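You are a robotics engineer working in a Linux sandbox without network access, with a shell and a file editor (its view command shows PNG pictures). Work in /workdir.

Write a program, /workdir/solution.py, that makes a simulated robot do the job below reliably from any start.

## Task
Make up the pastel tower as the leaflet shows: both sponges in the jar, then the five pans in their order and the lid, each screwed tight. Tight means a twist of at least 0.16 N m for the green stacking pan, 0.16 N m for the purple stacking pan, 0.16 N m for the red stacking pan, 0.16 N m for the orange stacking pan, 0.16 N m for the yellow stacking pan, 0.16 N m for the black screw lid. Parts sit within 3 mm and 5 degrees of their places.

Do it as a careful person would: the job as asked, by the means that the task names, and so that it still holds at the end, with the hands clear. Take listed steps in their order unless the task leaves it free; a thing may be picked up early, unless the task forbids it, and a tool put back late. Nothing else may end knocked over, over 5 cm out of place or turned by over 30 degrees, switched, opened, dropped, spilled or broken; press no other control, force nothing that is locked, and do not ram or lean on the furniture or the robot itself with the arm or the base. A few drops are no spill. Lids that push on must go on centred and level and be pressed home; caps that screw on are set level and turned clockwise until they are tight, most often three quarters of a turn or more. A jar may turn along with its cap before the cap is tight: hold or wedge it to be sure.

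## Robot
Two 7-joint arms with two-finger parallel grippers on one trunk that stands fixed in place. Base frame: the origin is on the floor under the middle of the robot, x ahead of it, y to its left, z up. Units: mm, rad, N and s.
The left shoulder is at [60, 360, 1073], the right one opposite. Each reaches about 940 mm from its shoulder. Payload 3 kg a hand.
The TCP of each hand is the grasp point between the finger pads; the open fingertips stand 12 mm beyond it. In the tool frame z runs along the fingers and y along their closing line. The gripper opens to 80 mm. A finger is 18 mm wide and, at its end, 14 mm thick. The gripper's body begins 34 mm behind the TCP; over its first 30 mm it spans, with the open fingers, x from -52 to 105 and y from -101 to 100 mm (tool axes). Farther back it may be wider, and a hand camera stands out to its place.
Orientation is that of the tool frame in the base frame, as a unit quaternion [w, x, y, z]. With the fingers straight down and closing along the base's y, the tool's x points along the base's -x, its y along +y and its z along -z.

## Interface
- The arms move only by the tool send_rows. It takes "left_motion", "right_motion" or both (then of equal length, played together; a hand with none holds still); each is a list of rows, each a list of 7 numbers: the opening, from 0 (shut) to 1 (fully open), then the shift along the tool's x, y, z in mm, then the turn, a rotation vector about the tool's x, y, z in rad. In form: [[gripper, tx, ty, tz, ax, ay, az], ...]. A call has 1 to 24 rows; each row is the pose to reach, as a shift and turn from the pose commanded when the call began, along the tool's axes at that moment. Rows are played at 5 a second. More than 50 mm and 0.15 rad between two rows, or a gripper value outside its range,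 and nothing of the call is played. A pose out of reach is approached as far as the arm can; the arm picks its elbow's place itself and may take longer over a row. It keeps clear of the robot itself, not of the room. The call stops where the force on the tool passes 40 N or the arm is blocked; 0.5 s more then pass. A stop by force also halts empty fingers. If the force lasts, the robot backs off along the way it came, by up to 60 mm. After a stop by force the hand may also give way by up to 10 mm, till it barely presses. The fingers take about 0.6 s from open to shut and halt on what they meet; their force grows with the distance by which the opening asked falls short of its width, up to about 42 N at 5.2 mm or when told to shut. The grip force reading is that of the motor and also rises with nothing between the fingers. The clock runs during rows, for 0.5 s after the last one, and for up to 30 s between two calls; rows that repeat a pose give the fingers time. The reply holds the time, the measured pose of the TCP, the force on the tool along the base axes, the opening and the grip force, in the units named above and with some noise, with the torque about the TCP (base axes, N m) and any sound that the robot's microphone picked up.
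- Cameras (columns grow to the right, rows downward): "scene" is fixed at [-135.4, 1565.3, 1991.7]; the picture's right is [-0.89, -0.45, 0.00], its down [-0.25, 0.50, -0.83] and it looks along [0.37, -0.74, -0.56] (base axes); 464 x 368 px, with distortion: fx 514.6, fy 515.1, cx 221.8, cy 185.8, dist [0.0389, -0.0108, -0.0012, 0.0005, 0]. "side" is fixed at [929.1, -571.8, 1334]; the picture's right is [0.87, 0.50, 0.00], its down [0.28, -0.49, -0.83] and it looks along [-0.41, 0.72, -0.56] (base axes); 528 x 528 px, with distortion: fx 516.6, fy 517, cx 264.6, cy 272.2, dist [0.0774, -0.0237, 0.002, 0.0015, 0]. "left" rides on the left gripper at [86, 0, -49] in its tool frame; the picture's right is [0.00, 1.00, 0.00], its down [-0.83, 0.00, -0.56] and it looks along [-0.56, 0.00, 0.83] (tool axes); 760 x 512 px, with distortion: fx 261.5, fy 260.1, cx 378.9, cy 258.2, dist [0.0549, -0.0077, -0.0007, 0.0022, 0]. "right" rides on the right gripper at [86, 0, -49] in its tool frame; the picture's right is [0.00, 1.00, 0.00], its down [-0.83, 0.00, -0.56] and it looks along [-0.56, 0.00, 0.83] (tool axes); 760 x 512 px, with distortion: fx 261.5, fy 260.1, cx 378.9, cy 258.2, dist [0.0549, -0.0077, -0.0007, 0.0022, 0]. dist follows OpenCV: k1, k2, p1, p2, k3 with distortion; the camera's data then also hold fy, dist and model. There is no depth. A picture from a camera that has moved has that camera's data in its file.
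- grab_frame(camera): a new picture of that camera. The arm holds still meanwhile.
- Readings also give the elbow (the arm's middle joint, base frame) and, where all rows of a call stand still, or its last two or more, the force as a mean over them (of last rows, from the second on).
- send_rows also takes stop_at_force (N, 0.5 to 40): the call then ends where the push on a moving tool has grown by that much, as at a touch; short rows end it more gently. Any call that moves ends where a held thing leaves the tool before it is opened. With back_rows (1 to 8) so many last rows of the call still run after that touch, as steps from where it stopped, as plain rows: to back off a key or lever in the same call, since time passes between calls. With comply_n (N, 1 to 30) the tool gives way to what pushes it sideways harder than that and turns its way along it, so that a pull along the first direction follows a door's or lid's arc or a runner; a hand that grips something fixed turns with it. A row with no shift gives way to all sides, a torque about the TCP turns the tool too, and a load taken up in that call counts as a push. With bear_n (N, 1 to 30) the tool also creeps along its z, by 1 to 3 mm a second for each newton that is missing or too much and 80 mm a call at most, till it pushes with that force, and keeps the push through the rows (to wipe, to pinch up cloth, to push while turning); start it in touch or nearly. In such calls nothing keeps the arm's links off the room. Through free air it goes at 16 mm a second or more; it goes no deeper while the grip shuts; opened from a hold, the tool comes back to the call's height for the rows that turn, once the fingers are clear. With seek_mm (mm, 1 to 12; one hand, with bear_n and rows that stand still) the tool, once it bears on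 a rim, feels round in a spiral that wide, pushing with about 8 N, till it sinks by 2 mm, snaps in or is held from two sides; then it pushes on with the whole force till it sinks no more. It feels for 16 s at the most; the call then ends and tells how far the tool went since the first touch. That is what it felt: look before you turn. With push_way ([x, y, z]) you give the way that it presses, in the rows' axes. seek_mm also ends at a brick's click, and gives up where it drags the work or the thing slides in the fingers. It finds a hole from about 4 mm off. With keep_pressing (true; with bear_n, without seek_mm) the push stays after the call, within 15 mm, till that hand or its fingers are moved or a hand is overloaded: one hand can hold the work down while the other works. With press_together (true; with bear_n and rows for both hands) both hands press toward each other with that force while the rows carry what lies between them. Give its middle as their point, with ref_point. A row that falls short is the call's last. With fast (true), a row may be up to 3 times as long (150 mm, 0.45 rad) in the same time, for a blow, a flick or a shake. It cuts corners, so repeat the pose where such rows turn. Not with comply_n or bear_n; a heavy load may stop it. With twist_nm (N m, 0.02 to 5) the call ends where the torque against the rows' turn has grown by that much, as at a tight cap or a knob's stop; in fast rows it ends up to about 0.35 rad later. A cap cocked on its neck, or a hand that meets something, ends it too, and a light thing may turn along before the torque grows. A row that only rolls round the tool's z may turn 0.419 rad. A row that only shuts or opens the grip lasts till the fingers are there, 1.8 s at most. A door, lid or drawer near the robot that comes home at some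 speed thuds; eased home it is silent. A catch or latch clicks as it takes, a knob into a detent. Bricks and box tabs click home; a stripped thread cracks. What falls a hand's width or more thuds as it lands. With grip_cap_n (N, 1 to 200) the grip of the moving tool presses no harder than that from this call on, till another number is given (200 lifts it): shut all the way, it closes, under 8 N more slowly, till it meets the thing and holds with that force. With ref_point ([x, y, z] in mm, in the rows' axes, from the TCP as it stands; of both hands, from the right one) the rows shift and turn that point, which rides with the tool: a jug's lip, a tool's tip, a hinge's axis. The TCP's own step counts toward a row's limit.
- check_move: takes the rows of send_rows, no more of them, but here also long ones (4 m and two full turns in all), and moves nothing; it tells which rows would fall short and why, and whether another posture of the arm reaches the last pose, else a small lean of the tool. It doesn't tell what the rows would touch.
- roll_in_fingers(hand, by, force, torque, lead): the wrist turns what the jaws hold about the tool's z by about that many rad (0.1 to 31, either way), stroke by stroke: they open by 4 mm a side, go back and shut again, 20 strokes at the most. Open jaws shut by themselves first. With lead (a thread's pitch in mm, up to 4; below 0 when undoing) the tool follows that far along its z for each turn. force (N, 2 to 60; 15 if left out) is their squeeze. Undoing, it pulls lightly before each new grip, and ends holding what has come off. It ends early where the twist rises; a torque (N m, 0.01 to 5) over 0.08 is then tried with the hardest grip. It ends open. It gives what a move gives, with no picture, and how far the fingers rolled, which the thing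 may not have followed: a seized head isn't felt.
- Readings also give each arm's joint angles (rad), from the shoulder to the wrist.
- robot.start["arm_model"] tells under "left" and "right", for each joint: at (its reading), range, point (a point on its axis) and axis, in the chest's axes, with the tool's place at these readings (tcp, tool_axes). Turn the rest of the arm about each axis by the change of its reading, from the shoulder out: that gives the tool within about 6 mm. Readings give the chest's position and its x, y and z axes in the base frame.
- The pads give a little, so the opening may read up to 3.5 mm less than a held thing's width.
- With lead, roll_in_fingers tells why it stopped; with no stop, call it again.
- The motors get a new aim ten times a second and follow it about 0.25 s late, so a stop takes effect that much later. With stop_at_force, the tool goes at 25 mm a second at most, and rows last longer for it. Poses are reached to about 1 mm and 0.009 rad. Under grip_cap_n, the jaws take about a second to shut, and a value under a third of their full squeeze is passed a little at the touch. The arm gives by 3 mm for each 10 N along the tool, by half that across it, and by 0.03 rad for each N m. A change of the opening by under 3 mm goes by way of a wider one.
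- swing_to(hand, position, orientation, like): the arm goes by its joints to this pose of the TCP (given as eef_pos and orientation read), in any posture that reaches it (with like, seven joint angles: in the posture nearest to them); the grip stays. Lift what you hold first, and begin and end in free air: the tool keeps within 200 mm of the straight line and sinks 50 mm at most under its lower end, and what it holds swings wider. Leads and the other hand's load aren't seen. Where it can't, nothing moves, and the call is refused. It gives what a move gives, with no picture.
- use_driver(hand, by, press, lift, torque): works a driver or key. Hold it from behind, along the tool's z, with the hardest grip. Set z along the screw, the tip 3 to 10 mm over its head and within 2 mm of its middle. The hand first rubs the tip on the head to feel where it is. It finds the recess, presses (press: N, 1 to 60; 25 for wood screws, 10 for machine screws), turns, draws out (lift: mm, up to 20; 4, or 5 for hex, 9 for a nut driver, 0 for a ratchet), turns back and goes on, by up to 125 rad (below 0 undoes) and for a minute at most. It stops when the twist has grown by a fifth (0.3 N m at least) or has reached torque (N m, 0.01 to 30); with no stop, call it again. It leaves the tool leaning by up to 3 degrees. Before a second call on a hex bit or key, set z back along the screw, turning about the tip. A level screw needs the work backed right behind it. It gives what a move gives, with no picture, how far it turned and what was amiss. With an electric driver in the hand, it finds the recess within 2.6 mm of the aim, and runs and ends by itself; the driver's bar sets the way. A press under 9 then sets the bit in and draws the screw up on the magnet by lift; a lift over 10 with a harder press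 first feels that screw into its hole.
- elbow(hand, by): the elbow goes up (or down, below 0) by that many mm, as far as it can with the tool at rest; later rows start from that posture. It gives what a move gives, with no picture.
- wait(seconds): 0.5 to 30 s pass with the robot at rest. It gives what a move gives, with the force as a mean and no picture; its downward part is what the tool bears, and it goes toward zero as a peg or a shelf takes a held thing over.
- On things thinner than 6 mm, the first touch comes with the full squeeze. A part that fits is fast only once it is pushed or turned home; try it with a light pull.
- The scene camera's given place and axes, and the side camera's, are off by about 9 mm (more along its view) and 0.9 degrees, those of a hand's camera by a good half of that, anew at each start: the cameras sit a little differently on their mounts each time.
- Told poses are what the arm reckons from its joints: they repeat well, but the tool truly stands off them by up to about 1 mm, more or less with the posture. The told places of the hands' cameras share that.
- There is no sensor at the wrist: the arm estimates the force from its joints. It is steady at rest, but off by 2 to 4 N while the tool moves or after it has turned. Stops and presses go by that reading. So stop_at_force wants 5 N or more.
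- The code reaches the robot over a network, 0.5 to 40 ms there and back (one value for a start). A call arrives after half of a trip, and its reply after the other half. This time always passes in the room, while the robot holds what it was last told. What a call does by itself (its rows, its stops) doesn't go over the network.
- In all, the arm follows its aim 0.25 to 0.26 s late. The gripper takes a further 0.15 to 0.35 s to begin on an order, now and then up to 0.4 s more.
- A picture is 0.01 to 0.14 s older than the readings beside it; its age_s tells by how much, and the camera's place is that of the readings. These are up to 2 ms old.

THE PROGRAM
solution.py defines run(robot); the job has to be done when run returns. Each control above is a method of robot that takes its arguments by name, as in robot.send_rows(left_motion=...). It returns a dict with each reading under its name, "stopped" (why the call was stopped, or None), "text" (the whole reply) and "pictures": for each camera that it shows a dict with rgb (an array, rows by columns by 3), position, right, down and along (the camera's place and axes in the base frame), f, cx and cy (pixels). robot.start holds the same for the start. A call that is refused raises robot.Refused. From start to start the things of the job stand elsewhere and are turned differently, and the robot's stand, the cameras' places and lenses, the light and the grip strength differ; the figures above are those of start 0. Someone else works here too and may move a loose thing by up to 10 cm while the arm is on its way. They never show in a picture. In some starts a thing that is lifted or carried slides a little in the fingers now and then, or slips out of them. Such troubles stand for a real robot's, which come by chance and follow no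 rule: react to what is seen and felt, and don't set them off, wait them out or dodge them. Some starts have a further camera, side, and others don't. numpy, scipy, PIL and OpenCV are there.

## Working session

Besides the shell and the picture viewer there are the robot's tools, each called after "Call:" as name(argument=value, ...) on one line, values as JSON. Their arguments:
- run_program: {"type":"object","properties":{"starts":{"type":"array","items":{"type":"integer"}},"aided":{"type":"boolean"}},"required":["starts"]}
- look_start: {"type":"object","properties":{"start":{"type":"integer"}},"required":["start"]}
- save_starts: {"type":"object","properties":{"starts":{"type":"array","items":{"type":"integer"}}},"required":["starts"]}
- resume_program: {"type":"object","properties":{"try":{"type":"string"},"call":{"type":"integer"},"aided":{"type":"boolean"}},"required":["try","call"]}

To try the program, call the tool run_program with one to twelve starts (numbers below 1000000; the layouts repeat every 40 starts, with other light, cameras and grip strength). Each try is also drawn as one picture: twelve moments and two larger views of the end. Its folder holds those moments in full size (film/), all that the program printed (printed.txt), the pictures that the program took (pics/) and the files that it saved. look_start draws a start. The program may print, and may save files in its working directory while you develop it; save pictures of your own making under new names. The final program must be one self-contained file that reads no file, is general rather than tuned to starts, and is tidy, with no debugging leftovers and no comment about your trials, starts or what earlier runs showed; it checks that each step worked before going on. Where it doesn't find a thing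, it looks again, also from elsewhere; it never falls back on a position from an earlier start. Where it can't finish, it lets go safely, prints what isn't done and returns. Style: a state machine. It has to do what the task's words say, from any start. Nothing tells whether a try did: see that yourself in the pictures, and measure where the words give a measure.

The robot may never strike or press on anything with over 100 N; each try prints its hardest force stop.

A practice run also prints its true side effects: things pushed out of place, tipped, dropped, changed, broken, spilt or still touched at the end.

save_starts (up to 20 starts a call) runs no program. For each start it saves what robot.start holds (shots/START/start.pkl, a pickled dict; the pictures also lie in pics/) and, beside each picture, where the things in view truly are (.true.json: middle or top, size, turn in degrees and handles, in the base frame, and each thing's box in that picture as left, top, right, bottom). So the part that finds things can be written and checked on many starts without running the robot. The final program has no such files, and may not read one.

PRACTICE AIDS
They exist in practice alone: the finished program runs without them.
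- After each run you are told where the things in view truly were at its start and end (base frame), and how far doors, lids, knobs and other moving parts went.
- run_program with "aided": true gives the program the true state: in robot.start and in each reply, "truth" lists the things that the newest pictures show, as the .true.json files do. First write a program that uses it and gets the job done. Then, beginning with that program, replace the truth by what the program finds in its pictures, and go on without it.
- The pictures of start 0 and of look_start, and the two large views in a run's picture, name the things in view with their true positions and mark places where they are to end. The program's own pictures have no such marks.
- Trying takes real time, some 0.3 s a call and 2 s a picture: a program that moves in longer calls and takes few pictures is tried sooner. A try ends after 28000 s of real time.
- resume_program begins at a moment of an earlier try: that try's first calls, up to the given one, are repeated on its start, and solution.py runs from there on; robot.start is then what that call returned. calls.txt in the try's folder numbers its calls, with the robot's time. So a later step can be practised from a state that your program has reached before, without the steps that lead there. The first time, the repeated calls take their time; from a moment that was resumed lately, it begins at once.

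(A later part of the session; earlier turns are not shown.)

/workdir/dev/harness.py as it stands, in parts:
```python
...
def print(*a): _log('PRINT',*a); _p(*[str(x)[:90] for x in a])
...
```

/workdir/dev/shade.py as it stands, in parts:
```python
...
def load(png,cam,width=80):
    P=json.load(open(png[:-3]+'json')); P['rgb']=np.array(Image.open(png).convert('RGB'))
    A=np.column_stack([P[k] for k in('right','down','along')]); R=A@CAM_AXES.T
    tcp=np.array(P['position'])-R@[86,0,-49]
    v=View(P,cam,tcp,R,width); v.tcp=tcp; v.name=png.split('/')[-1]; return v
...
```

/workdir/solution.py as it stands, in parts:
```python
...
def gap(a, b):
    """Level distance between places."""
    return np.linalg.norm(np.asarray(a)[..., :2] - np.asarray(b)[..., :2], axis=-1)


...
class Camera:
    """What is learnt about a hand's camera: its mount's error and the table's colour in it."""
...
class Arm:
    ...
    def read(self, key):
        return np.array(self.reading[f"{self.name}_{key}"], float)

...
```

Call:
run_program(starts=[7002,7005,7008,7011,7015,7016,7019,7022,7026,7030,7033,7038], aided=false)

```text
start 7002: the program ran to its end; ended at 943 s after 534 calls; force stops 0; side effects: none; picture: runs/037_start7002/film.png
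truly, at the start (base frame, mm): sponge jar middle [653.0, -169.0, 757.0], turned -26.0 degrees; round tinting sponge middle [832.0, -49.0, 747.0], turned 180.0 degrees; round tinting sponge middle [660.0, 67.0, 747.0], turned -19.0 degrees; green stacking pan middle [786.0, -367.0, 750.0], turned -10.0 degrees; purple stacking pan middle [569.0, -116.0, 750.0], turned 176.0 degrees; red stacking pan middle [651.0, -276.0, 750.0], turned -25.0 degrees; orange stacking pan middle [787.0, -261.0, 750.0], turned -62.0 degrees; yellow stacking pan middle [775.0, 33.0, 750.0], turned -38.0 degrees; black screw lid middle [634.0, -392.0, 746.0], turned 155.0 degrees; small petal middle [592.0, 450.0, 772.0], turned 0.0 degrees; small petal middle [592.0, 400.0, 772.0], turned 0.0 degrees; small petal middle [592.0, 350.0, 772.0], turned 0.0 degrees; petal drying bar middle [578.0, 350.0, 750.0], turned -90.0 degrees; flower stand middle [713.0, 600.0, 816.0], turned -90.0 degrees; small petal middle [592.0, 300.0, 772.0], turned 0.0 degrees; large flower centre middle [698.0, 420.0, 751.0], turned -90.0 degrees
truly, at the end (base frame, mm): sponge jar middle [649.0, -112.0, 757.0], turned -177.0 degrees; round tinting sponge middle [649.0, -112.0, 751.0], turned 37.0 degrees; round tinting sponge middle [650.0, -112.0, 765.0], turned -163.0 degrees; green stacking pan middle [649.0, -112.0, 778.0], turned -143.0 degrees; purple stacking pan middle [649.0, -112.0, 792.0], turned 172.0 degrees; red stacking pan middle [649.0, -112.0, 806.0], turned 85.0 degrees; orange stacking pan middle [649.0, -112.0, 820.0], turned -177.0 degrees; yellow stacking pan middle [649.0, -112.0, 835.0], turned -11.0 degrees; black screw lid middle [649.0, -112.0, 845.0], turned 11.0 degrees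; small petal middle [592.0, 450.0, 772.0], turned 0.0 degrees; small petal middle [592.0, 400.0, 772.0], turned 0.0 degrees; small petal middle [592.0, 350.0, 772.0], turned 0.0 degrees; small petal middle [592.0, 300.0, 772.0], turned 0.0 degrees; petal drying bar middle [578.0, 350.0, 750.0], turned -90.0 degrees; small petal middle [592.0, 250.0, 772.0], turned 0.0 degrees; crepe leaf middle [714.0, 335.0, 770.0], turned 0.0 degrees
Setback in put_down: stopped in row 10 (right hand): the held thing left the tool; the commanded pose is now the measured one
Setback in put_down: the jar is not rightly in the hand
Setback in bring: stopped in row 14 (right hand): the held thing left the tool; the commanded pose is now the measured one
Setback in bring: stopped in row 10 (right hand): the held thing left the tool; the commanded pose is now the measured one
The tower is made up.

start 7005: the program ran to its end; ended at 728 s after 418 calls; force stops 0; side effects: none; picture: runs/037_start7005/film.png
truly, at the start (base frame, mm): sponge jar middle [484.0, 68.0, 757.0], turned -99.0 degrees; round tinting sponge middle [499.0, -44.0, 747.0], turned -116.0 degrees; round tinting sponge middle [736.0, -102.0, 747.0], turned -100.0 degrees; green stacking pan middle [647.0, -172.0, 750.0], turned 61.0 degrees; purple stacking pan middle [635.0, 123.0, 750.0], turned 36.0 degrees; red stacking pan middle [503.0, -270.0, 750.0], turned -160.0 degrees; orange stacking pan middle [574.0, 228.0, 750.0], turned 76.0 degrees; yellow stacking pan middle [708.0, 2.0, 750.0], turned -178.0 degrees; black screw lid middle [611.0, -48.0, 746.0], turned 59.0 degrees; crepe leaf middle [614.0, 365.0, 770.0], turned 0.0 degrees; small petal middle [492.0, 350.0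, 772.0], turned 0.0 degrees; small petal middle [492.0, 400.0, 772.0], turned 0.0 degrees; crepe leaf middle [614.0, 435.0, 770.0], turned 0.0 degrees; small petal middle [492.0, 450.0, 772.0], turned 0.0 degrees; petal drying bar middle [588.0, 400.0, 750.0], turned -90.0 degrees; small petal middle [492.0, 500.0, 772.0], turned 0.0 degrees
truly, at the end (base frame, mm): sponge jar middle [505.0, 45.0, 757.0], turned 161.0 degrees; round tinting sponge middle [505.0, 45.0, 765.0], turned 145.0 degrees; round tinting sponge middle [504.0, 46.0, 751.0], turned 159.0 degrees; green stacking pan middle [505.0, 45.0, 778.0], turned -33.0 degrees; purple stacking pan middle [505.0, 45.0, 792.0], turned -1.0 degrees; red stacking pan middle [505.0, 45.0, 806.0], turned -29.0 degrees; orange stacking pan middle [505.0, 45.0, 820.0], turned -33.0 degrees; yellow stacking pan middle [505.0, 45.0, 834.0], turned -42.0 degrees; black screw lid middle [505.0, 45.0, 845.0], turned 4.0 degrees; small petal middle [492.0, 450.0, 772.0], turned 0.0 degrees; small petal middle [492.0, 500.0, 772.0], turned 0.0 degrees; small petal middle [492.0, 400.0, 772.0], turned 0.0 degrees; small petal middle [492.0, 550.0, 772.0], turned 0.0 degrees; small petal middle [492.0, 350.0, 772.0], turned 0.0 degrees; petal drying bar middle [478.0, 450.0, 750.0], turned -90.0 degrees; crepe leaf middle [614.0, 435.0, 770.0], turned 0.0 degrees
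The tower is made up.

start 7008: the program ran to its end; ended at 691 s after 397 calls; force stops 0; side effects: none; picture: runs/037_start7008/film.png
truly, at the start (base frame, mm): sponge jar middle [631.0, 299.0, 757.0], turned 73.0 degrees; round tinting sponge middle [649.0, -171.0, 747.0], turned -156.0 degrees; round tinting sponge middle [496.0, -140.0, 747.0], turned -28.0 degrees; green stacking pan middle [608.0, 52.0, 750.0], turned 7.0 degrees; purple stacking pan middle [438.0, -10.0, 750.0], turned 172.0 degrees; red stacking pan middle [573.0, -46.0, 750.0], turned 145.0 degrees; orange stacking pan middle [508.0, 97.0, 750.0], turned 84.0 degrees; yellow stacking pan middle [672.0, 148.0, 750.0], turned 172.0 degrees; black screw lid middle [678.0, -99.0, 746.0], turned 81.0 degrees; small petal middle [442.0, 450.0, 772.0], turned 0.0 degrees; crepe leaf middle [564.0, 465.0, 770.0], turned 0.0 degrees; leaflet middle [877.0, 122.0, 873.0], turned -74.0 degrees; small petal middle [442.0, 500.0, 772.0], turned 0.0 degrees; petal drying bar middle [538.0, 500.0, 750.0], turned -90.0 degrees; crepe leaf middle [564.0, 535.0, 770.0], turned 0.0 degrees; small petal middle [442.0, 550.0, 772.0], turned 0.0 degrees
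truly, at the end (base frame, mm): sponge jar middle [571.0, -171.0, 757.0], turned -51.0 degrees; round tinting sponge middle [571.0, -173.0, 765.0], turned 80.0 degrees; round tinting sponge middle [571.0, -171.0, 751.0], turned -151.0 degrees; green stacking pan middle [571.0, -171.0, 778.0], turned -117.0 degrees; purple stacking pan middle [571.0, -171.0, 792.0], turned -136.0 degrees; red stacking pan middle [571.0, -171.0, 806.0], turned -43.0 degrees; orange stacking pan middle [571.0, -171.0, 820.0], turned 40.0 degrees; yellow stacking pan middle [571.0, -171.0, 834.0], turned -57.0 degrees; black screw lid middle [571.0, -171.0, 845.0], turned 37.0 degrees; small petal middle [442.0, 450.0, 772.0], turned 0.0 degrees; small petal middle [442.0, 500.0, 772.0], turned 0.0 degrees; small petal middle [442.0, 550.0, 772.0], turned 0.0 degrees; small petal middle [442.0, 600.0, 772.0], turned 0.0 degrees; crepe leaf middle [564.0, 465.0, 770.0], turned 0.0 degrees; petal drying bar middle [428.0, 550.0, 750.0], turned -90.0 degrees; crepe leaf middle [564.0, 535.0, 770.0], turned 0.0 degrees
The tower is made up.

start 7011: the program ran to its end; ended at 666 s after 384 calls; force stops 0; side effects: none; picture: runs/037_start7011/film.png
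truly, at the start (base frame, mm): sponge jar middle [563.0, 152.0, 757.0], turned 99.0 degrees; round tinting sponge middle [698.0, -153.0, 747.0], turned 23.0 degrees; round tinting sponge middle [625.0, 45.0, 747.0], turned -44.0 degrees; green stacking pan middle [722.0, -62.0, 750.0], turned 89.0 degrees; purple stacking pan middle [667.0, 139.0, 750.0], turned 6.0 degrees; red stacking pan middle [618.0, -215.0, 750.0], turned 64.0 degrees; orange stacking pan middle [724.0, 294.0, 750.0], turned 15.0 degrees; yellow stacking pan middle [615.0, -46.0, 750.0], turned -172.0 degrees; black screw lid middle [805.0, -90.0, 746.0], turned -172.0 degrees; small petal middle [592.0, 400.0, 772.0], turned 0.0 degrees; small petal middle [592.0, 450.0, 772.0], turned 0.0 degrees; small petal middle [592.0, 500.0, 772.0], turned 0.0 degrees; crepe leaf middle [714.0, 415.0, 770.0], turned 0.0 degrees; petal drying bar middle [578.0, 500.0, 750.0], turned -90.0 degrees; small petal middle [592.0, 550.0, 772.0], turned 0.0 degrees; crepe leaf middle [714.0, 485.0, 770.0], turned 0.0 degrees
truly, at the end (base frame, mm): sponge jar middle [712.0, 37.0, 757.0], turned -60.0 degrees; round tinting sponge middle [713.0, 38.0, 751.0], turned -137.0 degrees; round tinting sponge middle [712.0, 37.0, 765.0], turned 156.0 degrees; green stacking pan middle [712.0, 37.0, 778.0], turned -62.0 degrees; purple stacking pan middle [712.0, 37.0, 792.0], turned -21.0 degrees; red stacking pan middle [712.0, 37.0, 806.0], turned 176.0 degrees; orange stacking pan middle [712.0, 37.0, 820.0], turned -110.0 degrees; yellow stacking pan middle [712.0, 37.0, 834.0], turned -45.0 degrees; black screw lid middle [712.0, 37.0, 845.0], turned 68.0 degrees; small petal middle [592.0, 450.0, 772.0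], turned 0.0 degrees; small petal middle [592.0, 400.0, 772.0], turned 0.0 degrees; small petal middle [592.0, 500.0, 772.0], turned 0.0 degrees; small petal middle [592.0, 550.0, 772.0], turned 0.0 degrees; petal drying bar middle [578.0, 500.0, 750.0], turned -90.0 degrees; small petal middle [592.0, 600.0, 772.0], turned 0.0 degrees; crepe leaf middle [714.0, 415.0, 770.0], turned 0.0 degrees
The tower is made up.

start 7015: the program ran to its end; ended at 694 s after 401 calls; force stops 0; side effects: none; picture: runs/037_start7015/film.png
truly, at the start (base frame, mm): sponge jar middle [622.0, -68.0, 757.0], turned -129.0 degrees; round tinting sponge middle [580.0, 22.0, 747.0], turned 64.0 degrees; round tinting sponge middle [471.0, 140.0, 747.0], turned 76.0 degrees; green stacking pan middle [470.0, 56.0, 750.0], turned 42.0 degrees; purple stacking pan middle [568.0, 102.0, 750.0], turned -4.0 degrees; red stacking pan middle [505.0, -149.0, 750.0], turned 136.0 degrees; orange stacking pan middle [796.0, 309.0, 750.0], turned -138.0 degrees; yellow stacking pan middle [693.0, 45.0, 750.0], turned 146.0 degrees; black screw lid middle [665.0, 171.0, 746.0], turned 75.0 degrees; crepe leaf middle [614.0, 465.0, 770.0], turned 0.0 degrees; small petal middle [492.0, 450.0, 772.0], turned 0.0 degrees; small petal middle [492.0, 500.0, 772.0], turned 0.0 degrees; crepe leaf middle [614.0, 535.0, 770.0], turned 0.0 degrees; petal drying bar middle [588.0, 500.0, 750.0], turned -90.0 degrees; small petal middle [492.0, 550.0, 772.0], turned 0.0 degrees; petal drying bar middle [478.0, 550.0, 750.0], turned -90.0 degrees
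truly, at the end (base frame, mm): sponge jar middle [649.0, -111.0, 757.0], turned 49.0 degrees; round tinting sponge middle [649.0, -111.0, 765.0], turned -130.0 degrees; round tinting sponge middle [650.0, -111.0, 751.0], turned -106.0 degrees; green stacking pan middle [649.0, -111.0, 778.0], turned -130.0 degrees; purple stacking pan middle [649.0, -111.0, 792.0], turned -56.0 degrees; red stacking pan middle [649.0, -111.0, 806.0], turned -100.0 degrees; orange stacking pan middle [649.0, -111.0, 820.0], turned 112.0 degrees; yellow stacking pan middle [649.0, -111.0, 834.0], turned 158.0 degrees; black screw lid middle [649.0, -111.0, 845.0], turned -96.0 degrees; small petal middle [492.0, 450.0, 772.0], turned 0.0 degrees; small petal middle [492.0, 500.0, 772.0], turned 0.0 degrees; small petal middle [492.0, 550.0, 772.0], turned 0.0 degrees; small petal middle [492.0, 600.0, 772.0], turned 0.0 degrees; petal drying bar middle [478.0, 550.0, 750.0], turned -90.0 degrees; crepe leaf middle [614.0, 465.0, 770.0], turned 0.0 degrees; small petal middle [492.0, 650.0, 772.0], turned 0.0 degrees
The orange pan does not sit true in the fingers; it is taken afresh.
The tower is made up.

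start 7016: the program ran to its end; ended at 754 s after 435 calls; force stops 0; side effects: none; picture: runs/037_start7016/film.png
truly, at the start (base frame, mm): sponge jar middle [483.0, -123.0, 757.0], turned -115.0 degrees; round tinting sponge middle [468.0, -15.0, 747.0], turned -169.0 degrees; round tinting sponge middle [576.0, -304.0, 747.0], turned -91.0 degrees; green stacking pan middle [591.0, -148.0, 750.0], turned -53.0 degrees; purple stacking pan middle [686.0, -43.0, 750.0], turned 103.0 degrees; red stacking pan middle [580.0, -10.0, 750.0], turned 92.0 degrees; orange stacking pan middle [723.0, 197.0, 750.0], turned -31.0 degrees; yellow stacking pan middle [636.0, 137.0, 750.0], turned 87.0 degrees; black screw lid middle [751.0, -181.0, 746.0], turned -155.0 degrees; small petal middle [492.0, 350.0, 772.0], turned 0.0 degrees; crepe leaf middle [614.0, 365.0, 770.0], turned 0.0 degrees; small petal middle [492.0, 400.0, 772.0], turned 0.0 degrees; petal drying bar middle [588.0, 400.0, 750.0], turned -90.0 degrees; small petal middle [492.0, 450.0, 772.0], turned 0.0 degrees; crepe leaf middle [614.0, 435.0, 770.0], turned 0.0 degrees; petal drying bar middle [478.0, 450.0, 750.0], turned -90.0 degrees
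truly, at the end (base frame, mm): sponge jar middle [526.0, 95.0, 757.0], turned -176.0 degrees; round tinting sponge middle [527.0, 94.0, 765.0], turned 128.0 degrees; round tinting sponge middle [526.0, 94.0, 751.0], turned -155.0 degrees; green stacking pan middle [526.0, 95.0, 778.0], turned -109.0 degrees; purple stacking pan middle [526.0, 95.0, 792.0], turned 174.0 degrees; red stacking pan middle [526.0, 95.0, 806.0], turned -74.0 degrees; orange stacking pan middle [526.0, 95.0, 820.0], turned -77.0 degrees; yellow stacking pan middle [526.0, 95.0, 834.0], turned -157.0 degrees; black screw lid middle [526.0, 95.0, 845.0], turned 116.0 degrees; small petal middle [492.0, 450.0, 772.0], turned 0.0 degrees; small petal middle [492.0, 400.0, 772.0], turned 0.0 degrees; small petal middle [492.0, 500.0, 772.0], turned 0.0 degrees; small petal middle [492.0, 350.0, 772.0], turned 0.0 degrees; small petal middle [492.0, 550.0, 772.0], turned 0.0 degrees; petal drying bar middle [478.0, 450.0, 750.0], turned -90.0 degrees; crepe leaf middle [614.0, 435.0, 770.0], turned 0.0 degrees
The red pan does not sit true in the fingers; it is taken afresh.
The lid does not sit true in the fingers; it is taken afresh.
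The tower is made up.

start 7019: the program ran to its end; ended at 863 s after 508 calls; force stops 0; side effects: none; picture: runs/037_start7019/film.png
truly, at the start (base frame, mm): sponge jar middle [805.0, 239.0, 757.0], turned 167.0 degrees; round tinting sponge middle [614.0, 47.0, 747.0], turned 139.0 degrees; round tinting sponge middle [755.0, -15.0, 747.0], turned -107.0 degrees; green stacking pan middle [749.0, -168.0, 750.0], turned -67.0 degrees; purple stacking pan middle [755.0, 89.0, 750.0], turned 0.0 degrees; red stacking pan middle [623.0, -165.0, 750.0], turned 141.0 degrees; orange stacking pan middle [659.0, 176.0, 750.0], turned -27.0 degrees; yellow stacking pan middle [688.0, 2.0, 750.0], turned -178.0 degrees; black screw lid middle [666.0, -273.0, 746.0], turned -65.0 degrees; crepe leaf middle [664.0, 365.0, 770.0], turned 0.0 degrees; small petal middle [542.0, 350.0, 772.0], turned 0.0 degrees; small petal middle [542.0, 400.0, 772.0], turned 0.0 degrees; crepe leaf middle [664.0, 435.0, 770.0], turned 0.0 degrees; petal drying bar middle [638.0, 400.0, 750.0], turned -90.0 degrees; small petal middle [542.0, 450.0, 772.0], turned 0.0 degrees; petal drying bar middle [528.0, 450.0, 750.0], turned -90.0 degrees
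truly, at the end (base frame, mm): sponge jar middle [539.0, -37.0, 757.0], turned 50.0 degrees; round tinting sponge middle [540.0, -36.0, 765.0], turned 10.0 degrees; round tinting sponge middle [539.0, -36.0, 751.0], turned 137.0 degrees; green stacking pan middle [539.0, -37.0, 778.0], turned -176.0 degrees; purple stacking pan middle [539.0, -37.0, 792.0], turned 15.0 degrees; red stacking pan middle [539.0, -37.0, 806.0], turned -30.0 degrees; orange stacking pan middle [539.0, -37.0, 820.0], turned -71.0 degrees; yellow stacking pan middle [539.0, -37.0, 834.0], turned -47.0 degrees; black screw lid middle [539.0, -37.0, 845.0], turned -124.0 degrees; small petal middle [542.0, 450.0, 772.0], turned 0.0 degrees; small petal middle [542.0, 500.0, 772.0], turned 0.0 degrees; small petal middle [542.0, 400.0, 772.0], turned 0.0 degrees; small petal middle [542.0, 550.0, 772.0], turned 0.0 degrees; small petal middle [542.0, 350.0, 772.0], turned 0.0 degrees; petal drying bar middle [528.0, 450.0, 750.0], turned -90.0 degrees; crepe leaf middle [664.0, 435.0, 770.0], turned 0.0 degrees
The green pan does not sit true in the fingers; it is taken afresh.
The orange pan does not sit true in the fingers; it is taken afresh.
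The orange pan does not sit true in the fingers; it is taken afresh.
The orange pan does not sit true in the fingers; it is taken afresh.
Setback in bring: stopped in row 16 (right hand): the held thing left the tool; the commanded pose is now the measured one
The tower is made up.

start 7022: the program ran to its end; ended at 733 s after 424 calls; force stops 0; side effects: none; picture: runs/037_start7022/film.png
truly, at the start (base frame, mm): sponge jar middle [624.0, -263.0, 757.0], turned -110.0 degrees; round tinting sponge middle [565.0, 39.0, 747.0], turned 5.0 degrees; round tinting sponge middle [612.0, -69.0, 747.0], turned 13.0 degrees; green stacking pan middle [658.0, 17.0, 750.0], turned 26.0 degrees; purple stacking pan middle [728.0, -226.0, 750.0], turned -97.0 degrees; red stacking pan middle [735.0, -96.0, 750.0], turned 151.0 degrees; orange stacking pan middle [808.0, 168.0, 750.0], turned -15.0 degrees; yellow stacking pan middle [807.0, 72.0, 750.0], turned -178.0 degrees; black screw lid middle [838.0, -158.0, 746.0], turned -101.0 degrees; small petal middle [592.0, 350.0, 772.0], turned 0.0 degrees; small petal middle [592.0, 400.0, 772.0], turned 0.0 degrees; crepe leaf middle [714.0, 365.0, 770.0], turned 0.0 degrees; small petal middle [592.0, 450.0, 772.0], turned 0.0 degrees; petal drying bar middle [688.0, 400.0, 750.0], turned -90.0 degrees; crepe leaf middle [714.0, 435.0, 770.0], turned 0.0 degrees
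truly, at the end (base frame, mm): sponge jar middle [606.0, -157.0, 757.0], turned -8.0 degrees; round tinting sponge middle [605.0, -157.0, 751.0], turned 108.0 degrees; round tinting sponge middle [605.0, -158.0, 765.0], turned 120.0 degrees; green stacking pan middle [606.0, -157.0, 778.0], turned 134.0 degrees; purple stacking pan middle [606.0, -157.0, 792.0], turned -166.0 degrees; red stacking pan middle [606.0, -157.0, 806.0], turned -157.0 degrees; orange stacking pan middle [606.0, -157.0, 820.0], turned 174.0 degrees; yellow stacking pan middle [606.0, -157.0, 834.0], turned -170.0 degrees; black screw lid middle [606.0, -157.0, 845.0], turned 87.0 degrees; small petal middle [592.0, 450.0, 772.0], turned 0.0 degrees; small petal middle [592.0, 500.0, 772.0], turned 0.0 degrees; small petal middle [592.0, 400.0, 772.0], turned 0.0 degrees; small petal middle [592.0, 550.0, 772.0], turned 0.0 degrees; small petal middle [592.0, 350.0, 772.0], turned 0.0 degrees; petal drying bar middle [578.0, 450.0, 750.0], turned -90.0 degrees; crepe leaf middle [714.0, 435.0, 770.0], turned 0.0 degrees
The tower is made up.

start 7026: the program ran to its end; ended at 783 s after 442 calls; force stops 0; side effects: none; picture: runs/037_start7026/film.png
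truly, at the start (base frame, mm): sponge jar middle [694.0, -88.0, 757.0], turned 100.0 degrees; round tinting sponge middle [490.0, -91.0, 747.0], turned -4.0 degrees; round tinting sponge middle [663.0, -185.0, 747.0], turned -5.0 degrees; green stacking pan middle [802.0, -123.0, 750.0], turned -116.0 degrees; purple stacking pan middle [628.0, 9.0, 750.0], turned -17.0 degrees; red stacking pan middle [565.0, -99.0, 750.0], turned 102.0 degrees; orange stacking pan middle [738.0, 129.0, 750.0], turned -154.0 degrees; yellow stacking pan middle [815.0, -17.0, 750.0], turned -174.0 degrees; black screw lid middle [533.0, -241.0, 746.0], turned -65.0 degrees; small petal middle [542.0, 300.0, 772.0], turned 0.0 degrees; small petal middle [542.0, 350.0, 772.0], turned 0.0 degrees; crepe leaf middle [664.0, 315.0, 770.0], turned 0.0 degrees; small petal middle [542.0, 400.0, 772.0], turned 0.0 degrees; petal drying bar middle [638.0, 350.0, 750.0], turned -90.0 degrees; crepe leaf middle [664.0, 385.0, 770.0], turned 0.0 degrees; petal drying bar middle [528.0, 400.0, 750.0], turned -90.0 degrees
truly, at the end (base frame, mm): sponge jar middle [572.0, 145.0, 757.0], turned 137.0 degrees; round tinting sponge middle [572.0, 146.0, 751.0], turned 34.0 degrees; round tinting sponge middle [572.0, 145.0, 765.0], turned 29.0 degrees; green stacking pan middle [572.0, 145.0, 778.0], turned 32.0 degrees; purple stacking pan middle [572.0, 145.0, 792.0], turned 81.0 degrees; red stacking pan middle [572.0, 145.0, 806.0], turned -3.0 degrees; orange stacking pan middle [572.0, 145.0, 820.0], turned -139.0 degrees; yellow stacking pan middle [572.0, 145.0, 834.0], turned 1.0 degrees; black screw lid middle [572.0, 145.0, 845.0], turned -119.0 degrees; small petal middle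 [542.0, 450.0, 772.0], turned 0.0 degrees; small petal middle [542.0, 400.0, 772.0], turned 0.0 degrees; small petal middle [542.0, 500.0, 772.0], turned 0.0 degrees; small petal middle [542.0, 350.0, 772.0], turned 0.0 degrees; petal drying bar middle [528.0, 400.0, 750.0], turned -90.0 degrees; small petal middle [542.0, 300.0, 772.0], turned 0.0 degrees; crepe leaf middle [664.0, 385.0, 770.0], turned 0.0 degrees
The tower is made up.

start 7030: the program ran to its end; ended at 727 s after 417 calls; force stops 0; side effects: none; picture: runs/037_start7030/film.png
truly, at the start (base frame, mm): sponge jar middle [534.0, -145.0, 757.0], turned -31.0 degrees; round tinting sponge middle [664.0, 84.0, 747.0], turned 16.0 degrees; round tinting sponge middle [441.0, -36.0, 747.0], turned -140.0 degrees; green stacking pan middle [640.0, -178.0, 750.0], turned -122.0 degrees; purple stacking pan middle [570.0, 118.0, 750.0], turned 32.0 degrees; red stacking pan middle [521.0, 0.0, 750.0], turned -163.0 degrees; orange stacking pan middle [678.0, 251.0, 750.0], turned 49.0 degrees; yellow stacking pan middle [544.0, 229.0, 750.0], turned -52.0 degrees; black screw lid middle [690.0, -59.0, 746.0], turned -115.0 degrees; small petal middle [492.0, 450.0, 772.0], turned 0.0 degrees; crepe leaf middle [614.0, 465.0, 770.0], turned 0.0 degrees; small petal middle [492.0, 500.0, 772.0], turned 0.0 degrees; small petal middle [492.0, 550.0, 772.0], turned 0.0 degrees; petal drying bar middle [588.0, 500.0, 750.0], turned -90.0 degrees; crepe leaf middle [614.0, 535.0, 770.0], turned 0.0 degrees; petal drying bar middle [478.0, 550.0, 750.0], turned -90.0 degrees
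truly, at the end (base frame, mm): sponge jar middle [579.0, -102.0, 757.0], turned -164.0 degrees; round tinting sponge middle [579.0, -102.0, 765.0], turned -125.0 degrees; round tinting sponge middle [579.0, -101.0, 751.0], turned 87.0 degrees; green stacking pan middle [579.0, -102.0, 778.0], turned 111.0 degrees; purple stacking pan middle [579.0, -102.0, 792.0], turned 33.0 degrees; red stacking pan middle [579.0, -102.0, 806.0], turned -46.0 degrees; orange stacking pan middle [579.0, -102.0, 820.0], turned -35.0 degrees; yellow stacking pan middle [579.0, -102.0, 834.0], turned 42.0 degrees; black screw lid middle [579.0, -102.0, 845.0], turned 152.0 degrees; small petal middle [492.0, 450.0, 772.0], turned 0.0 degrees; small petal middle [492.0, 500.0, 772.0], turned 0.0 degrees; small petal middle [492.0, 550.0, 772.0], turned 0.0 degrees; small petal middle [492.0, 600.0, 772.0], turned 0.0 degrees; petal drying bar middle [478.0, 550.0, 750.0], turned -90.0 degrees; crepe leaf middle [614.0, 465.0, 770.0], turned 0.0 degrees; small petal middle [492.0, 650.0, 772.0], turned 0.0 degrees
The tower is made up.

start 7033: the program ran to its end; ended at 726 s after 421 calls; force stops 0; side effects: none; picture: runs/037_start7033/film.png
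truly, at the start (base frame, mm): sponge jar middle [747.0, -176.0, 757.0], turned -138.0 degrees; round tinting sponge middle [681.0, -73.0, 747.0], turned -178.0 degrees; round tinting sponge middle [647.0, 101.0, 747.0], turned 73.0 degrees; green stacking pan middle [601.0, -71.0, 750.0], turned 97.0 degrees; purple stacking pan middle [778.0, 228.0, 750.0], turned -159.0 degrees; red stacking pan middle [574.0, -160.0, 750.0], turned -9.0 degrees; orange stacking pan middle [640.0, 203.0, 750.0], turned -112.0 degrees; yellow stacking pan middle [764.0, 107.0, 750.0], turned 9.0 degrees; black screw lid middle [786.0, -72.0, 746.0], turned 62.0 degrees; small petal middle [542.0, 400.0, 772.0], turned 0.0 degrees; crepe leaf middle [664.0, 415.0, 770.0], turned 0.0 degrees; small petal middle [542.0, 450.0, 772.0], turned 0.0 degrees; crepe leaf middle [664.0, 485.0, 770.0], turned 0.0 degrees; small petal middle [542.0, 500.0, 772.0], turned 0.0 degrees; petal drying bar middle [638.0, 450.0, 750.0], turned -90.0 degrees; petal drying bar middle [528.0, 500.0, 750.0], turned -90.0 degrees
truly, at the end (base frame, mm): sponge jar middle [565.0, 67.0, 757.0], turned -164.0 degrees; round tinting sponge middle [564.0, 67.0, 751.0], turned 157.0 degrees; round tinting sponge middle [565.0, 65.0, 765.0], turned 50.0 degrees; green stacking pan middle [565.0, 67.0, 778.0], turned 79.0 degrees; purple stacking pan middle [565.0, 67.0, 792.0], turned -115.0 degrees; red stacking pan middle [565.0, 67.0, 806.0], turned -158.0 degrees; orange stacking pan middle [565.0, 67.0, 820.0], turned -132.0 degrees; yellow stacking pan middle [565.0, 67.0, 834.0], turned 151.0 degrees; black screw lid middle [565.0, 67.0, 845.0], turned 116.0 degrees; small petal middle [542.0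, 450.0, 772.0], turned 0.0 degrees; small petal middle [542.0, 400.0, 772.0], turned 0.0 degrees; small petal middle [542.0, 500.0, 772.0], turned 0.0 degrees; small petal middle [542.0, 550.0, 772.0], turned 0.0 degrees; petal drying bar middle [528.0, 500.0, 750.0], turned -90.0 degrees; small petal middle [542.0, 600.0, 772.0], turned 0.0 degrees; crepe leaf middle [664.0, 415.0, 770.0], turned 0.0 degrees
The tower is made up.

start 7038: the program ran to its end; ended at 918 s after 533 calls; force stops 0; side effects: none; picture: runs/037_start7038/film.png
truly, at the start (base frame, mm): sponge jar middle [699.0, -281.0, 757.0], turned 108.0 degrees; round tinting sponge middle [586.0, -53.0, 747.0], turned 19.0 degrees; round tinting sponge middle [438.0, -181.0, 747.0], turned 20.0 degrees; green stacking pan middle [467.0, -328.0, 750.0], turned 144.0 degrees; purple stacking pan middle [562.0, 49.0, 750.0], turned 19.0 degrees; red stacking pan middle [526.0, -170.0, 750.0], turned 65.0 degrees; orange stacking pan middle [631.0, 146.0, 750.0], turned -126.0 degrees; yellow stacking pan middle [704.0, 16.0, 750.0], turned -172.0 degrees; black screw lid middle [746.0, -83.0, 746.0], turned -70.0 degrees; crepe leaf middle [614.0, 315.0, 770.0], turned 0.0 degrees; small petal middle [492.0, 300.0, 772.0], turned 0.0 degrees; crepe leaf middle [614.0, 385.0, 770.0], turned 0.0 degrees; petal drying bar middle [588.0, 350.0, 750.0], turned -90.0 degrees; small petal middle [492.0, 350.0, 772.0], turned 0.0 degrees; small petal middle [492.0, 400.0, 772.0], turned 0.0 degrees; petal drying bar middle [478.0, 400.0, 750.0], turned -90.0 degrees
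truly, at the end (base frame, mm): sponge jar middle [490.0, -9.0, 757.0], turned 81.0 degrees; round tinting sponge middle [490.0, -8.0, 765.0], turned 2.0 degrees; round tinting sponge middle [490.0, -9.0, 751.0], turned -1.0 degrees; green stacking pan middle [490.0, -9.0, 778.0], turned 121.0 degrees; purple stacking pan middle [490.0, -9.0, 792.0], turned 102.0 degrees; red stacking pan middle [490.0, -9.0, 806.0], turned -32.0 degrees; orange stacking pan middle [490.0, -9.0, 820.0], turned -173.0 degrees; yellow stacking pan middle [490.0, -9.0, 834.0], turned -40.0 degrees; black screw lid middle [490.0, -9.0, 845.0], turned -75.0 degrees; small petal middle [492.0, 450.0, 772.0], turned 0.0 degrees; small petal middle [492.0, 400.0, 772.0], turned 0.0 degrees; small petal middle [492.0, 500.0, 772.0], turned 0.0 degrees; small petal middle [492.0, 350.0, 772.0], turned 0.0 degrees; petal drying bar middle [478.0, 400.0, 750.0], turned -90.0 degrees; small petal middle [492.0, 300.0, 772.0], turned 0.0 degrees; crepe leaf middle [614.0, 385.0, 770.0], turned 0.0 degrees
Setback in bring: stopped in row 13 (right hand): the held thing left the tool; the commanded pose is now the measured one
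Setback in bring: stopped in row 16 (right hand): the held thing left the tool; the commanded pose is now the measured one
The tower is made up.
```

```bash
cd /workdir && python3 - <<'EOF'
import glob,json,numpy as np
exec(open('dev/shade.py').read().split("if __name__")[0])
run='runs/037_start7002'
calls=[int(l.split()[0]) for l in open(run+'/calls.txt') if 'grab_frame' in l]
pics=[p for p in sorted(glob.glob(run+'/pics/*.png')) if not p.split('/')[-1].startswith('000')]
print(len(calls),len(pics))
for c,p in zip(calls,pics):
    v=load(p,Camera())
    if gap(v.tcp,[649,-112])<6 and v.tcp[2]<930: print(c,v.name,v.tcp, 'yaw %.0f'%np.degrees(np.arctan2(-v.told_axes[0,0],v.told_axes[1,0])))
EOF
cat runs/034_*/solution.py; cat runs/037_start7002/printed.txt
```

```text
95 95
480 530_left.png [ 649.65 -109.62  864.06] yaw 4
497 548_left.png [ 650.7  -109.39  911.45] yaw -3
513 564_left.png [ 648.01 -110.5   907.26] yaw 64
531 583_left.png [ 649.42 -109.47  907.64] yaw 130
def run(robot):
    for t in robot.start.get("truth") or []:
        if "pan" in t["name"] or "jar" in t["name"] or "lid" in t["name"]:
            print(t["name"][:6], t["centre"], t["yaw"], t["tilt"])
Setback in put_down: stopped in row 10 (right hand): the held thing left the tool; the commanded pose is now the measured one
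Setback in put_down: the jar is not rightly in the hand
Setback in bring: stopped in row 14 (right hand): the held thing left the tool; the commanded pose is now the measured one
Setback in bring: stopped in row 10 (right hand): the held thing left the tool; the commanded pose is now the measured one
The tower is made up.
```

View /workdir/runs/037_start7002/film.png

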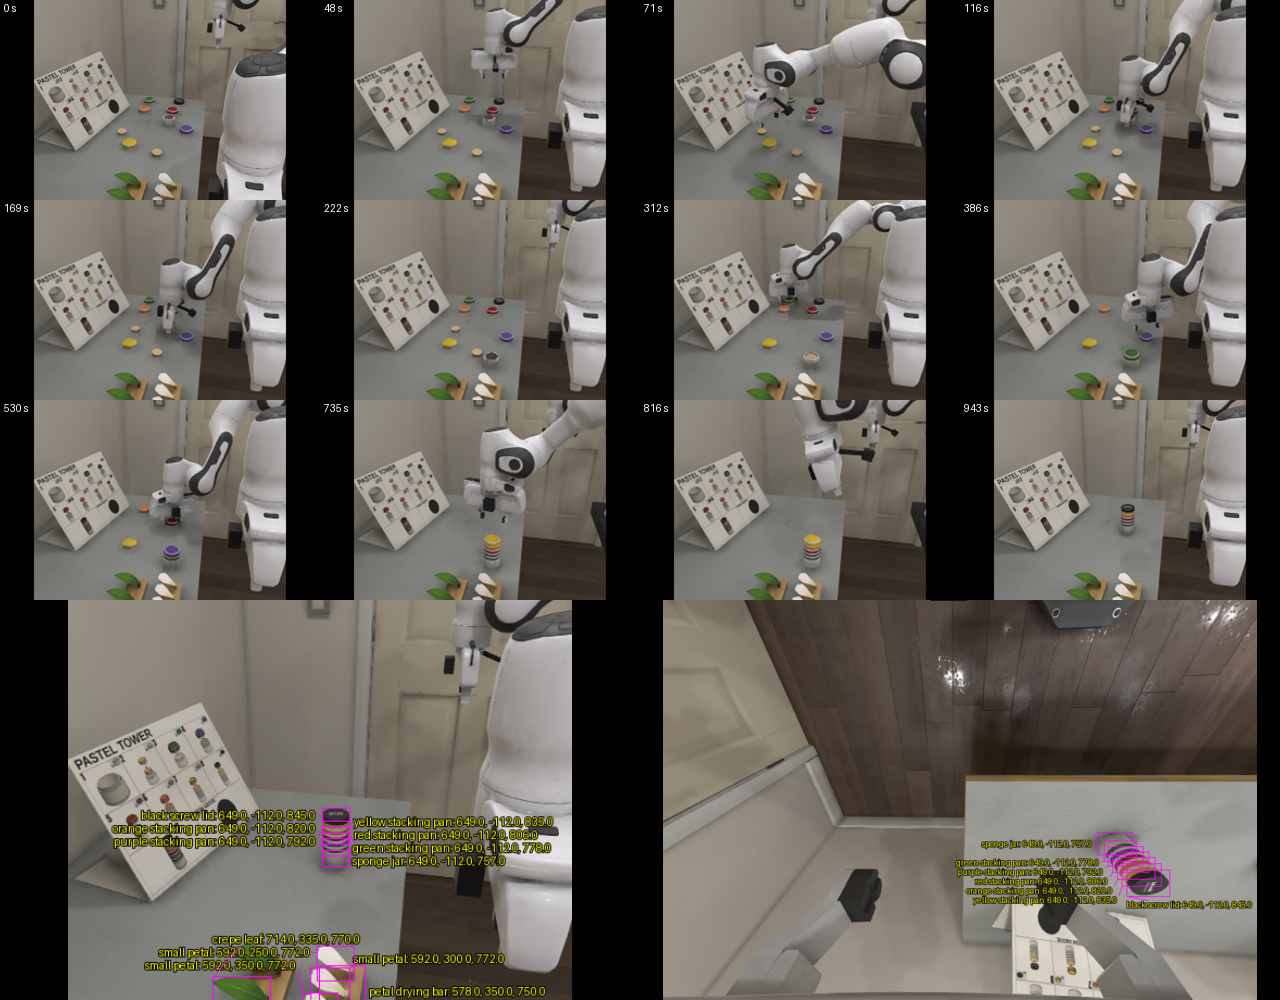

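```bash
cd /workdir && python3 - <<'EOF'
import glob,json,numpy as np
exec(open('dev/shade.py').read().split("if __name__")[0])
run='runs/037_start7002'
calls=[int(l.split()[0]) for l in open(run+'/calls.txt') if 'grab_frame' in l]
pics=[p for p in sorted(glob.glob(run+'/pics/*.png')) if not p.split('/')[-1].startswith('000')]
for c,p in zip(calls,pics):
    v=load(p,Camera())
    if c>150 and v.tcp[2]<930: print(c,v.name[:5],np.round(v.tcp).astype(int),end=' | ')
EOF
cp runs/034_*/solution.py solution.py
```

```text
153 182_l [660  67 758] | 155 184_l [600 110 845] | 163 193_l [600 111 830] | 176 207_r [ 786 -368  803] | 181 213_r [ 786 -367  755] | 184 216_r [600 111 843] | 197 231_r [602 110 844] | 214 249_r [601 108 843] | 218 254_r [563 -57 803] | 224 260_r [563 -57 755] | 226 262_r [601 108 855] | 241 278_r [601 109 858] | 259 298_r [601 108 859] | 263 302_r [ 652 -275  803] | 269 308_r [ 651 -276  755] | 299 340_r [ 638 -170  803] | 305 347_r [ 638 -169  755] | 307 349_r [599 109 871] | 323 366_r [601 107 872] | 344 388_r [600 107 872] | 348 392_r [ 787 -261  803] | 353 397_r [ 787 -260  755] | 356 401_r [599 107 884] | 371 416_r [600 109 885] | 391 437_r [599 107 887] | 396 443_l [775  32 803] | 401 448_l [775  32 755] | 403 450_l [597 107 896] | 416 464_l [598 108 901] | 438 486_l [598 109 899] | 443 492_r [ 632 -393  803] | 447 496_r [ 634 -393  755] | 473 523_l [599 106 887] | 480 530_l [ 650 -110  864] | 490 541_l [604  34 803] | 495 546_l [603  34 755] | 497 548_l [ 651 -109  911] | 513 564_l [ 648 -111  907] | 531 583_l [ 649 -109  908] | 
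```

Call:
resume_program(try="037_start7002", call=184, aided=true)

```text
start 7002: the program ran to its end; ended at 322 s after 0 calls; force stops 0; side effects: tower green is still touched; picture: runs/038_start7002/film.png
truly, at the start (base frame, mm): sponge jar middle [653.0, -169.0, 757.0], turned -26.0 degrees; round tinting sponge middle [832.0, -49.0, 747.0], turned 180.0 degrees; round tinting sponge middle [660.0, 67.0, 747.0], turned -19.0 degrees; green stacking pan middle [786.0, -367.0, 750.0], turned -10.0 degrees; purple stacking pan middle [569.0, -116.0, 750.0], turned 176.0 degrees; red stacking pan middle [651.0, -276.0, 750.0], turned -25.0 degrees; orange stacking pan middle [787.0, -261.0, 750.0], turned -62.0 degrees; yellow stacking pan middle [775.0, 33.0, 750.0], turned -38.0 degrees; black screw lid middle [634.0, -392.0, 746.0], turned 155.0 degrees; small petal middle [592.0, 450.0, 772.0], turned 0.0 degrees; small petal middle [592.0, 400.0, 772.0], turned 0.0 degrees; small petal middle [592.0, 350.0, 772.0], turned 0.0 degrees; petal drying bar middle [578.0, 350.0, 750.0], turned -90.0 degrees; flower stand middle [713.0, 600.0, 816.0], turned -90.0 degrees; small petal middle [592.0, 300.0, 772.0], turned 0.0 degrees; large flower centre middle [698.0, 420.0, 751.0], turned -90.0 degrees
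truly, at the end (base frame, mm): sponge jar middle [601.0, 110.0, 757.0], turned -34.0 degrees; round tinting sponge middle [601.0, 110.0, 751.0], turned 180.0 degrees; round tinting sponge middle [600.0, 110.0, 765.0], turned -20.0 degrees; green stacking pan middle [600.0, 111.0, 838.0], turned -8.0 degrees; purple stacking pan middle [563.0, -57.0, 750.0], turned 176.0 degrees; red stacking pan middle [651.0, -276.0, 750.0], turned -25.0 degrees; orange stacking pan middle [787.0, -261.0, 750.0], turned -62.0 degrees; yellow stacking pan middle [775.0, 33.0, 750.0], turned -38.0 degrees; black screw lid middle [634.0, -392.0, 746.0], turned 155.0 degrees; small petal middle [592.0, 250.0, 772.0], turned 0.0 degrees; crepe leaf middle [714.0, 265.0, 770.0], turned 0.0 degrees; small petal middle [592.0, 300.0, 772.0], turned 0.0 degrees; petal drying bar middle [688.0, 300.0, 750.0], turned -90.0 degrees; small petal middle [592.0, 350.0, 772.0], turned 0.0 degrees; crepe leaf middle [714.0, 335.0, 770.0], turned 0.0 degrees; petal drying bar middle [578.0, 350.0, 750.0], turned -90.0 degrees
sponge [601.0, 110.0, 757.0] -34.0 0
green  [600.0, 111.0, 838.0] -8.0 1
purple [563.0, -57.0, 750.0] 176.0 0
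red st [651.0, -276.0, 750.0] -25.0 0
orange [787.0, -261.0, 750.0] -62.0 0
yellow [775.0, 33.0, 750.0] -38.0 0
black  [634.0, -392.0, 746.0] 155.0 0
```

Call:
resume_program(try="037_start7002", call=226, aided=true)

```text
start 7002: the program ran to its end; ended at 398 s after 0 calls; force stops 0; side effects: tower purple is still touched; picture: runs/039_start7002/film.png
truly, at the start (base frame, mm): sponge jar middle [653.0, -169.0, 757.0], turned -26.0 degrees; round tinting sponge middle [832.0, -49.0, 747.0], turned 180.0 degrees; round tinting sponge middle [660.0, 67.0, 747.0], turned -19.0 degrees; green stacking pan middle [786.0, -367.0, 750.0], turned -10.0 degrees; purple stacking pan middle [569.0, -116.0, 750.0], turned 176.0 degrees; red stacking pan middle [651.0, -276.0, 750.0], turned -25.0 degrees; orange stacking pan middle [787.0, -261.0, 750.0], turned -62.0 degrees; yellow stacking pan middle [775.0, 33.0, 750.0], turned -38.0 degrees; black screw lid middle [634.0, -392.0, 746.0], turned 155.0 degrees; small petal middle [592.0, 450.0, 772.0], turned 0.0 degrees; small petal middle [592.0, 400.0, 772.0], turned 0.0 degrees; small petal middle [592.0, 350.0, 772.0], turned 0.0 degrees; petal drying bar middle [578.0, 350.0, 750.0], turned -90.0 degrees; flower stand middle [713.0, 600.0, 816.0], turned -90.0 degrees; small petal middle [592.0, 300.0, 772.0], turned 0.0 degrees; large flower centre middle [698.0, 420.0, 751.0], turned -90.0 degrees
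truly, at the end (base frame, mm): sponge jar middle [600.0, 109.0, 757.0], turned -161.0 degrees; round tinting sponge middle [600.0, 109.0, 765.0], turned -147.0 degrees; green stacking pan middle [600.0, 109.0, 778.0], turned -126.0 degrees; purple stacking pan middle [600.0, 108.0, 850.0], turned 180.0 degrees; red stacking pan middle [651.0, -276.0, 750.0], turned -25.0 degrees; orange stacking pan middle [787.0, -261.0, 750.0], turned -62.0 degrees; yellow stacking pan middle [775.0, 33.0, 750.0], turned -38.0 degrees; black screw lid middle [634.0, -392.0, 746.0], turned 155.0 degrees; small petal middle [592.0, 250.0, 772.0], turned 0.0 degrees; crepe leaf middle [714.0, 265.0, 770.0], turned 0.0 degrees; small petal middle [592.0, 300.0, 772.0], turned 0.0 degrees; petal drying bar middle [688.0, 300.0, 750.0], turned -90.0 degrees; small petal middle [592.0, 350.0, 772.0], turned 0.0 degrees; crepe leaf middle [714.0, 335.0, 770.0], turned 0.0 degrees; petal drying bar middle [578.0, 350.0, 750.0], turned -90.0 degrees; small petal middle [592.0, 400.0, 772.0], turned 0.0 degrees
sponge [600.0, 109.0, 757.0] -161.0 0
green  [600.0, 109.0, 778.0] -126.0 0
purple [600.0, 108.0, 850.0] 180.0 0
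red st [651.0, -276.0, 750.0] -25.0 0
orange [787.0, -261.0, 750.0] -62.0 0
yellow [775.0, 33.0, 750.0] -38.0 0
black  [634.0, -392.0, 746.0] 155.0 0
```

Call:
resume_program(try="037_start7002", call=307, aided=true)

```text
start 7002: the program ran to its end; ended at 540 s after 0 calls; force stops 0; side effects: none; picture: runs/040_start7002/film.png
truly, at the start (base frame, mm): sponge jar middle [653.0, -169.0, 757.0], turned -26.0 degrees; round tinting sponge middle [832.0, -49.0, 747.0], turned 180.0 degrees; round tinting sponge middle [660.0, 67.0, 747.0], turned -19.0 degrees; green stacking pan middle [786.0, -367.0, 750.0], turned -10.0 degrees; purple stacking pan middle [569.0, -116.0, 750.0], turned 176.0 degrees; red stacking pan middle [651.0, -276.0, 750.0], turned -25.0 degrees; orange stacking pan middle [787.0, -261.0, 750.0], turned -62.0 degrees; yellow stacking pan middle [775.0, 33.0, 750.0], turned -38.0 degrees; black screw lid middle [634.0, -392.0, 746.0], turned 155.0 degrees; small petal middle [592.0, 450.0, 772.0], turned 0.0 degrees; small petal middle [592.0, 400.0, 772.0], turned 0.0 degrees; small petal middle [592.0, 350.0, 772.0], turned 0.0 degrees; petal drying bar middle [578.0, 350.0, 750.0], turned -90.0 degrees; flower stand middle [713.0, 600.0, 816.0], turned -90.0 degrees; small petal middle [592.0, 300.0, 772.0], turned 0.0 degrees; large flower centre middle [698.0, 420.0, 751.0], turned -90.0 degrees
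truly, at the end (base frame, mm): sponge jar middle [599.0, 109.0, 757.0], turned 71.0 degrees; green stacking pan middle [599.0, 109.0, 778.0], turned 106.0 degrees; purple stacking pan middle [599.0, 109.0, 792.0], turned 62.0 degrees; red stacking pan middle [521.0, -130.0, 750.0], turned -172.0 degrees; orange stacking pan middle [787.0, -261.0, 750.0], turned -62.0 degrees; yellow stacking pan middle [775.0, 33.0, 750.0], turned -38.0 degrees; black screw lid middle [634.0, -392.0, 746.0], turned 155.0 degrees; small petal middle [592.0, 250.0, 772.0], turned 0.0 degrees; crepe leaf middle [714.0, 265.0, 770.0], turned 0.0 degrees; small petal middle [592.0, 300.0, 772.0], turned 0.0 degrees; petal drying bar middle [688.0, 300.0, 750.0], turned -90.0 degrees; small petal middle [592.0, 350.0, 772.0], turned 0.0 degrees; crepe leaf middle [714.0, 335.0, 770.0], turned 0.0 degrees; petal drying bar middle [578.0, 350.0, 750.0], turned -90.0 degrees; small petal middle [592.0, 400.0, 772.0], turned 0.0 degrees; small petal middle [592.0, 450.0, 772.0], turned 0.0 degrees
sponge [599.0, 109.0, 757.0] 71.0 0
green  [599.0, 109.0, 778.0] 106.0 0
purple [599.0, 109.0, 792.0] 62.0 0
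red st [521.0, -130.0, 750.0] -172.0 0
orange [787.0, -261.0, 750.0] -62.0 0
yellow [775.0, 33.0, 750.0] -38.0 0
black  [634.0, -392.0, 746.0] 155.0 0
```

Call:
resume_program(try="037_start7002", call=356, aided=true)

```text
start 7002: the program ran to its end; ended at 628 s after 0 calls; force stops 0; side effects: tower orange is still touched; picture: runs/041_start7002/film.png
truly, at the start (base frame, mm): sponge jar middle [653.0, -169.0, 757.0], turned -26.0 degrees; round tinting sponge middle [832.0, -49.0, 747.0], turned 180.0 degrees; round tinting sponge middle [660.0, 67.0, 747.0], turned -19.0 degrees; green stacking pan middle [786.0, -367.0, 750.0], turned -10.0 degrees; purple stacking pan middle [569.0, -116.0, 750.0], turned 176.0 degrees; red stacking pan middle [651.0, -276.0, 750.0], turned -25.0 degrees; orange stacking pan middle [787.0, -261.0, 750.0], turned -62.0 degrees; yellow stacking pan middle [775.0, 33.0, 750.0], turned -38.0 degrees; black screw lid middle [634.0, -392.0, 746.0], turned 155.0 degrees; small petal middle [592.0, 450.0, 772.0], turned 0.0 degrees; small petal middle [592.0, 400.0, 772.0], turned 0.0 degrees; small petal middle [592.0, 350.0, 772.0], turned 0.0 degrees; petal drying bar middle [578.0, 350.0, 750.0], turned -90.0 degrees; flower stand middle [713.0, 600.0, 816.0], turned -90.0 degrees; small petal middle [592.0, 300.0, 772.0], turned 0.0 degrees; large flower centre middle [698.0, 420.0, 751.0], turned -90.0 degrees
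truly, at the end (base frame, mm): sponge jar middle [598.0, 104.0, 757.0], turned -48.0 degrees; green stacking pan middle [598.0, 104.0, 778.0], turned -13.0 degrees; purple stacking pan middle [598.0, 104.0, 792.0], turned -57.0 degrees; red stacking pan middle [521.0, -130.0, 750.0], turned -172.0 degrees; orange stacking pan middle [600.0, 107.0, 876.0], turned -66.0 degrees; yellow stacking pan middle [775.0, 33.0, 750.0], turned -38.0 degrees; black screw lid middle [634.0, -392.0, 746.0], turned 155.0 degrees; small petal middle [592.0, 250.0, 772.0], turned 0.0 degrees; crepe leaf middle [714.0, 265.0, 770.0], turned 0.0 degrees; small petal middle [592.0, 300.0, 772.0], turned 0.0 degrees; petal drying bar middle [688.0, 300.0, 750.0], turned -90.0 degrees; small petal middle [592.0, 350.0, 772.0], turned 0.0 degrees; crepe leaf middle [714.0, 335.0, 770.0], turned 0.0 degrees; petal drying bar middle [578.0, 350.0, 750.0], turned -90.0 degrees; small petal middle [592.0, 400.0, 772.0], turned 0.0 degrees; small petal middle [592.0, 450.0, 772.0], turned 0.0 degrees
sponge [598.0, 104.0, 757.0] -48.0 0
green  [598.0, 104.0, 778.0] -13.0 0
purple [598.0, 104.0, 792.0] -57.0 0
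red st [521.0, -130.0, 750.0] -172.0 0
orange [600.0, 107.0, 876.0] -66.0 0
yellow [775.0, 33.0, 750.0] -38.0 0
black  [634.0, -392.0, 746.0] 155.0 0
```

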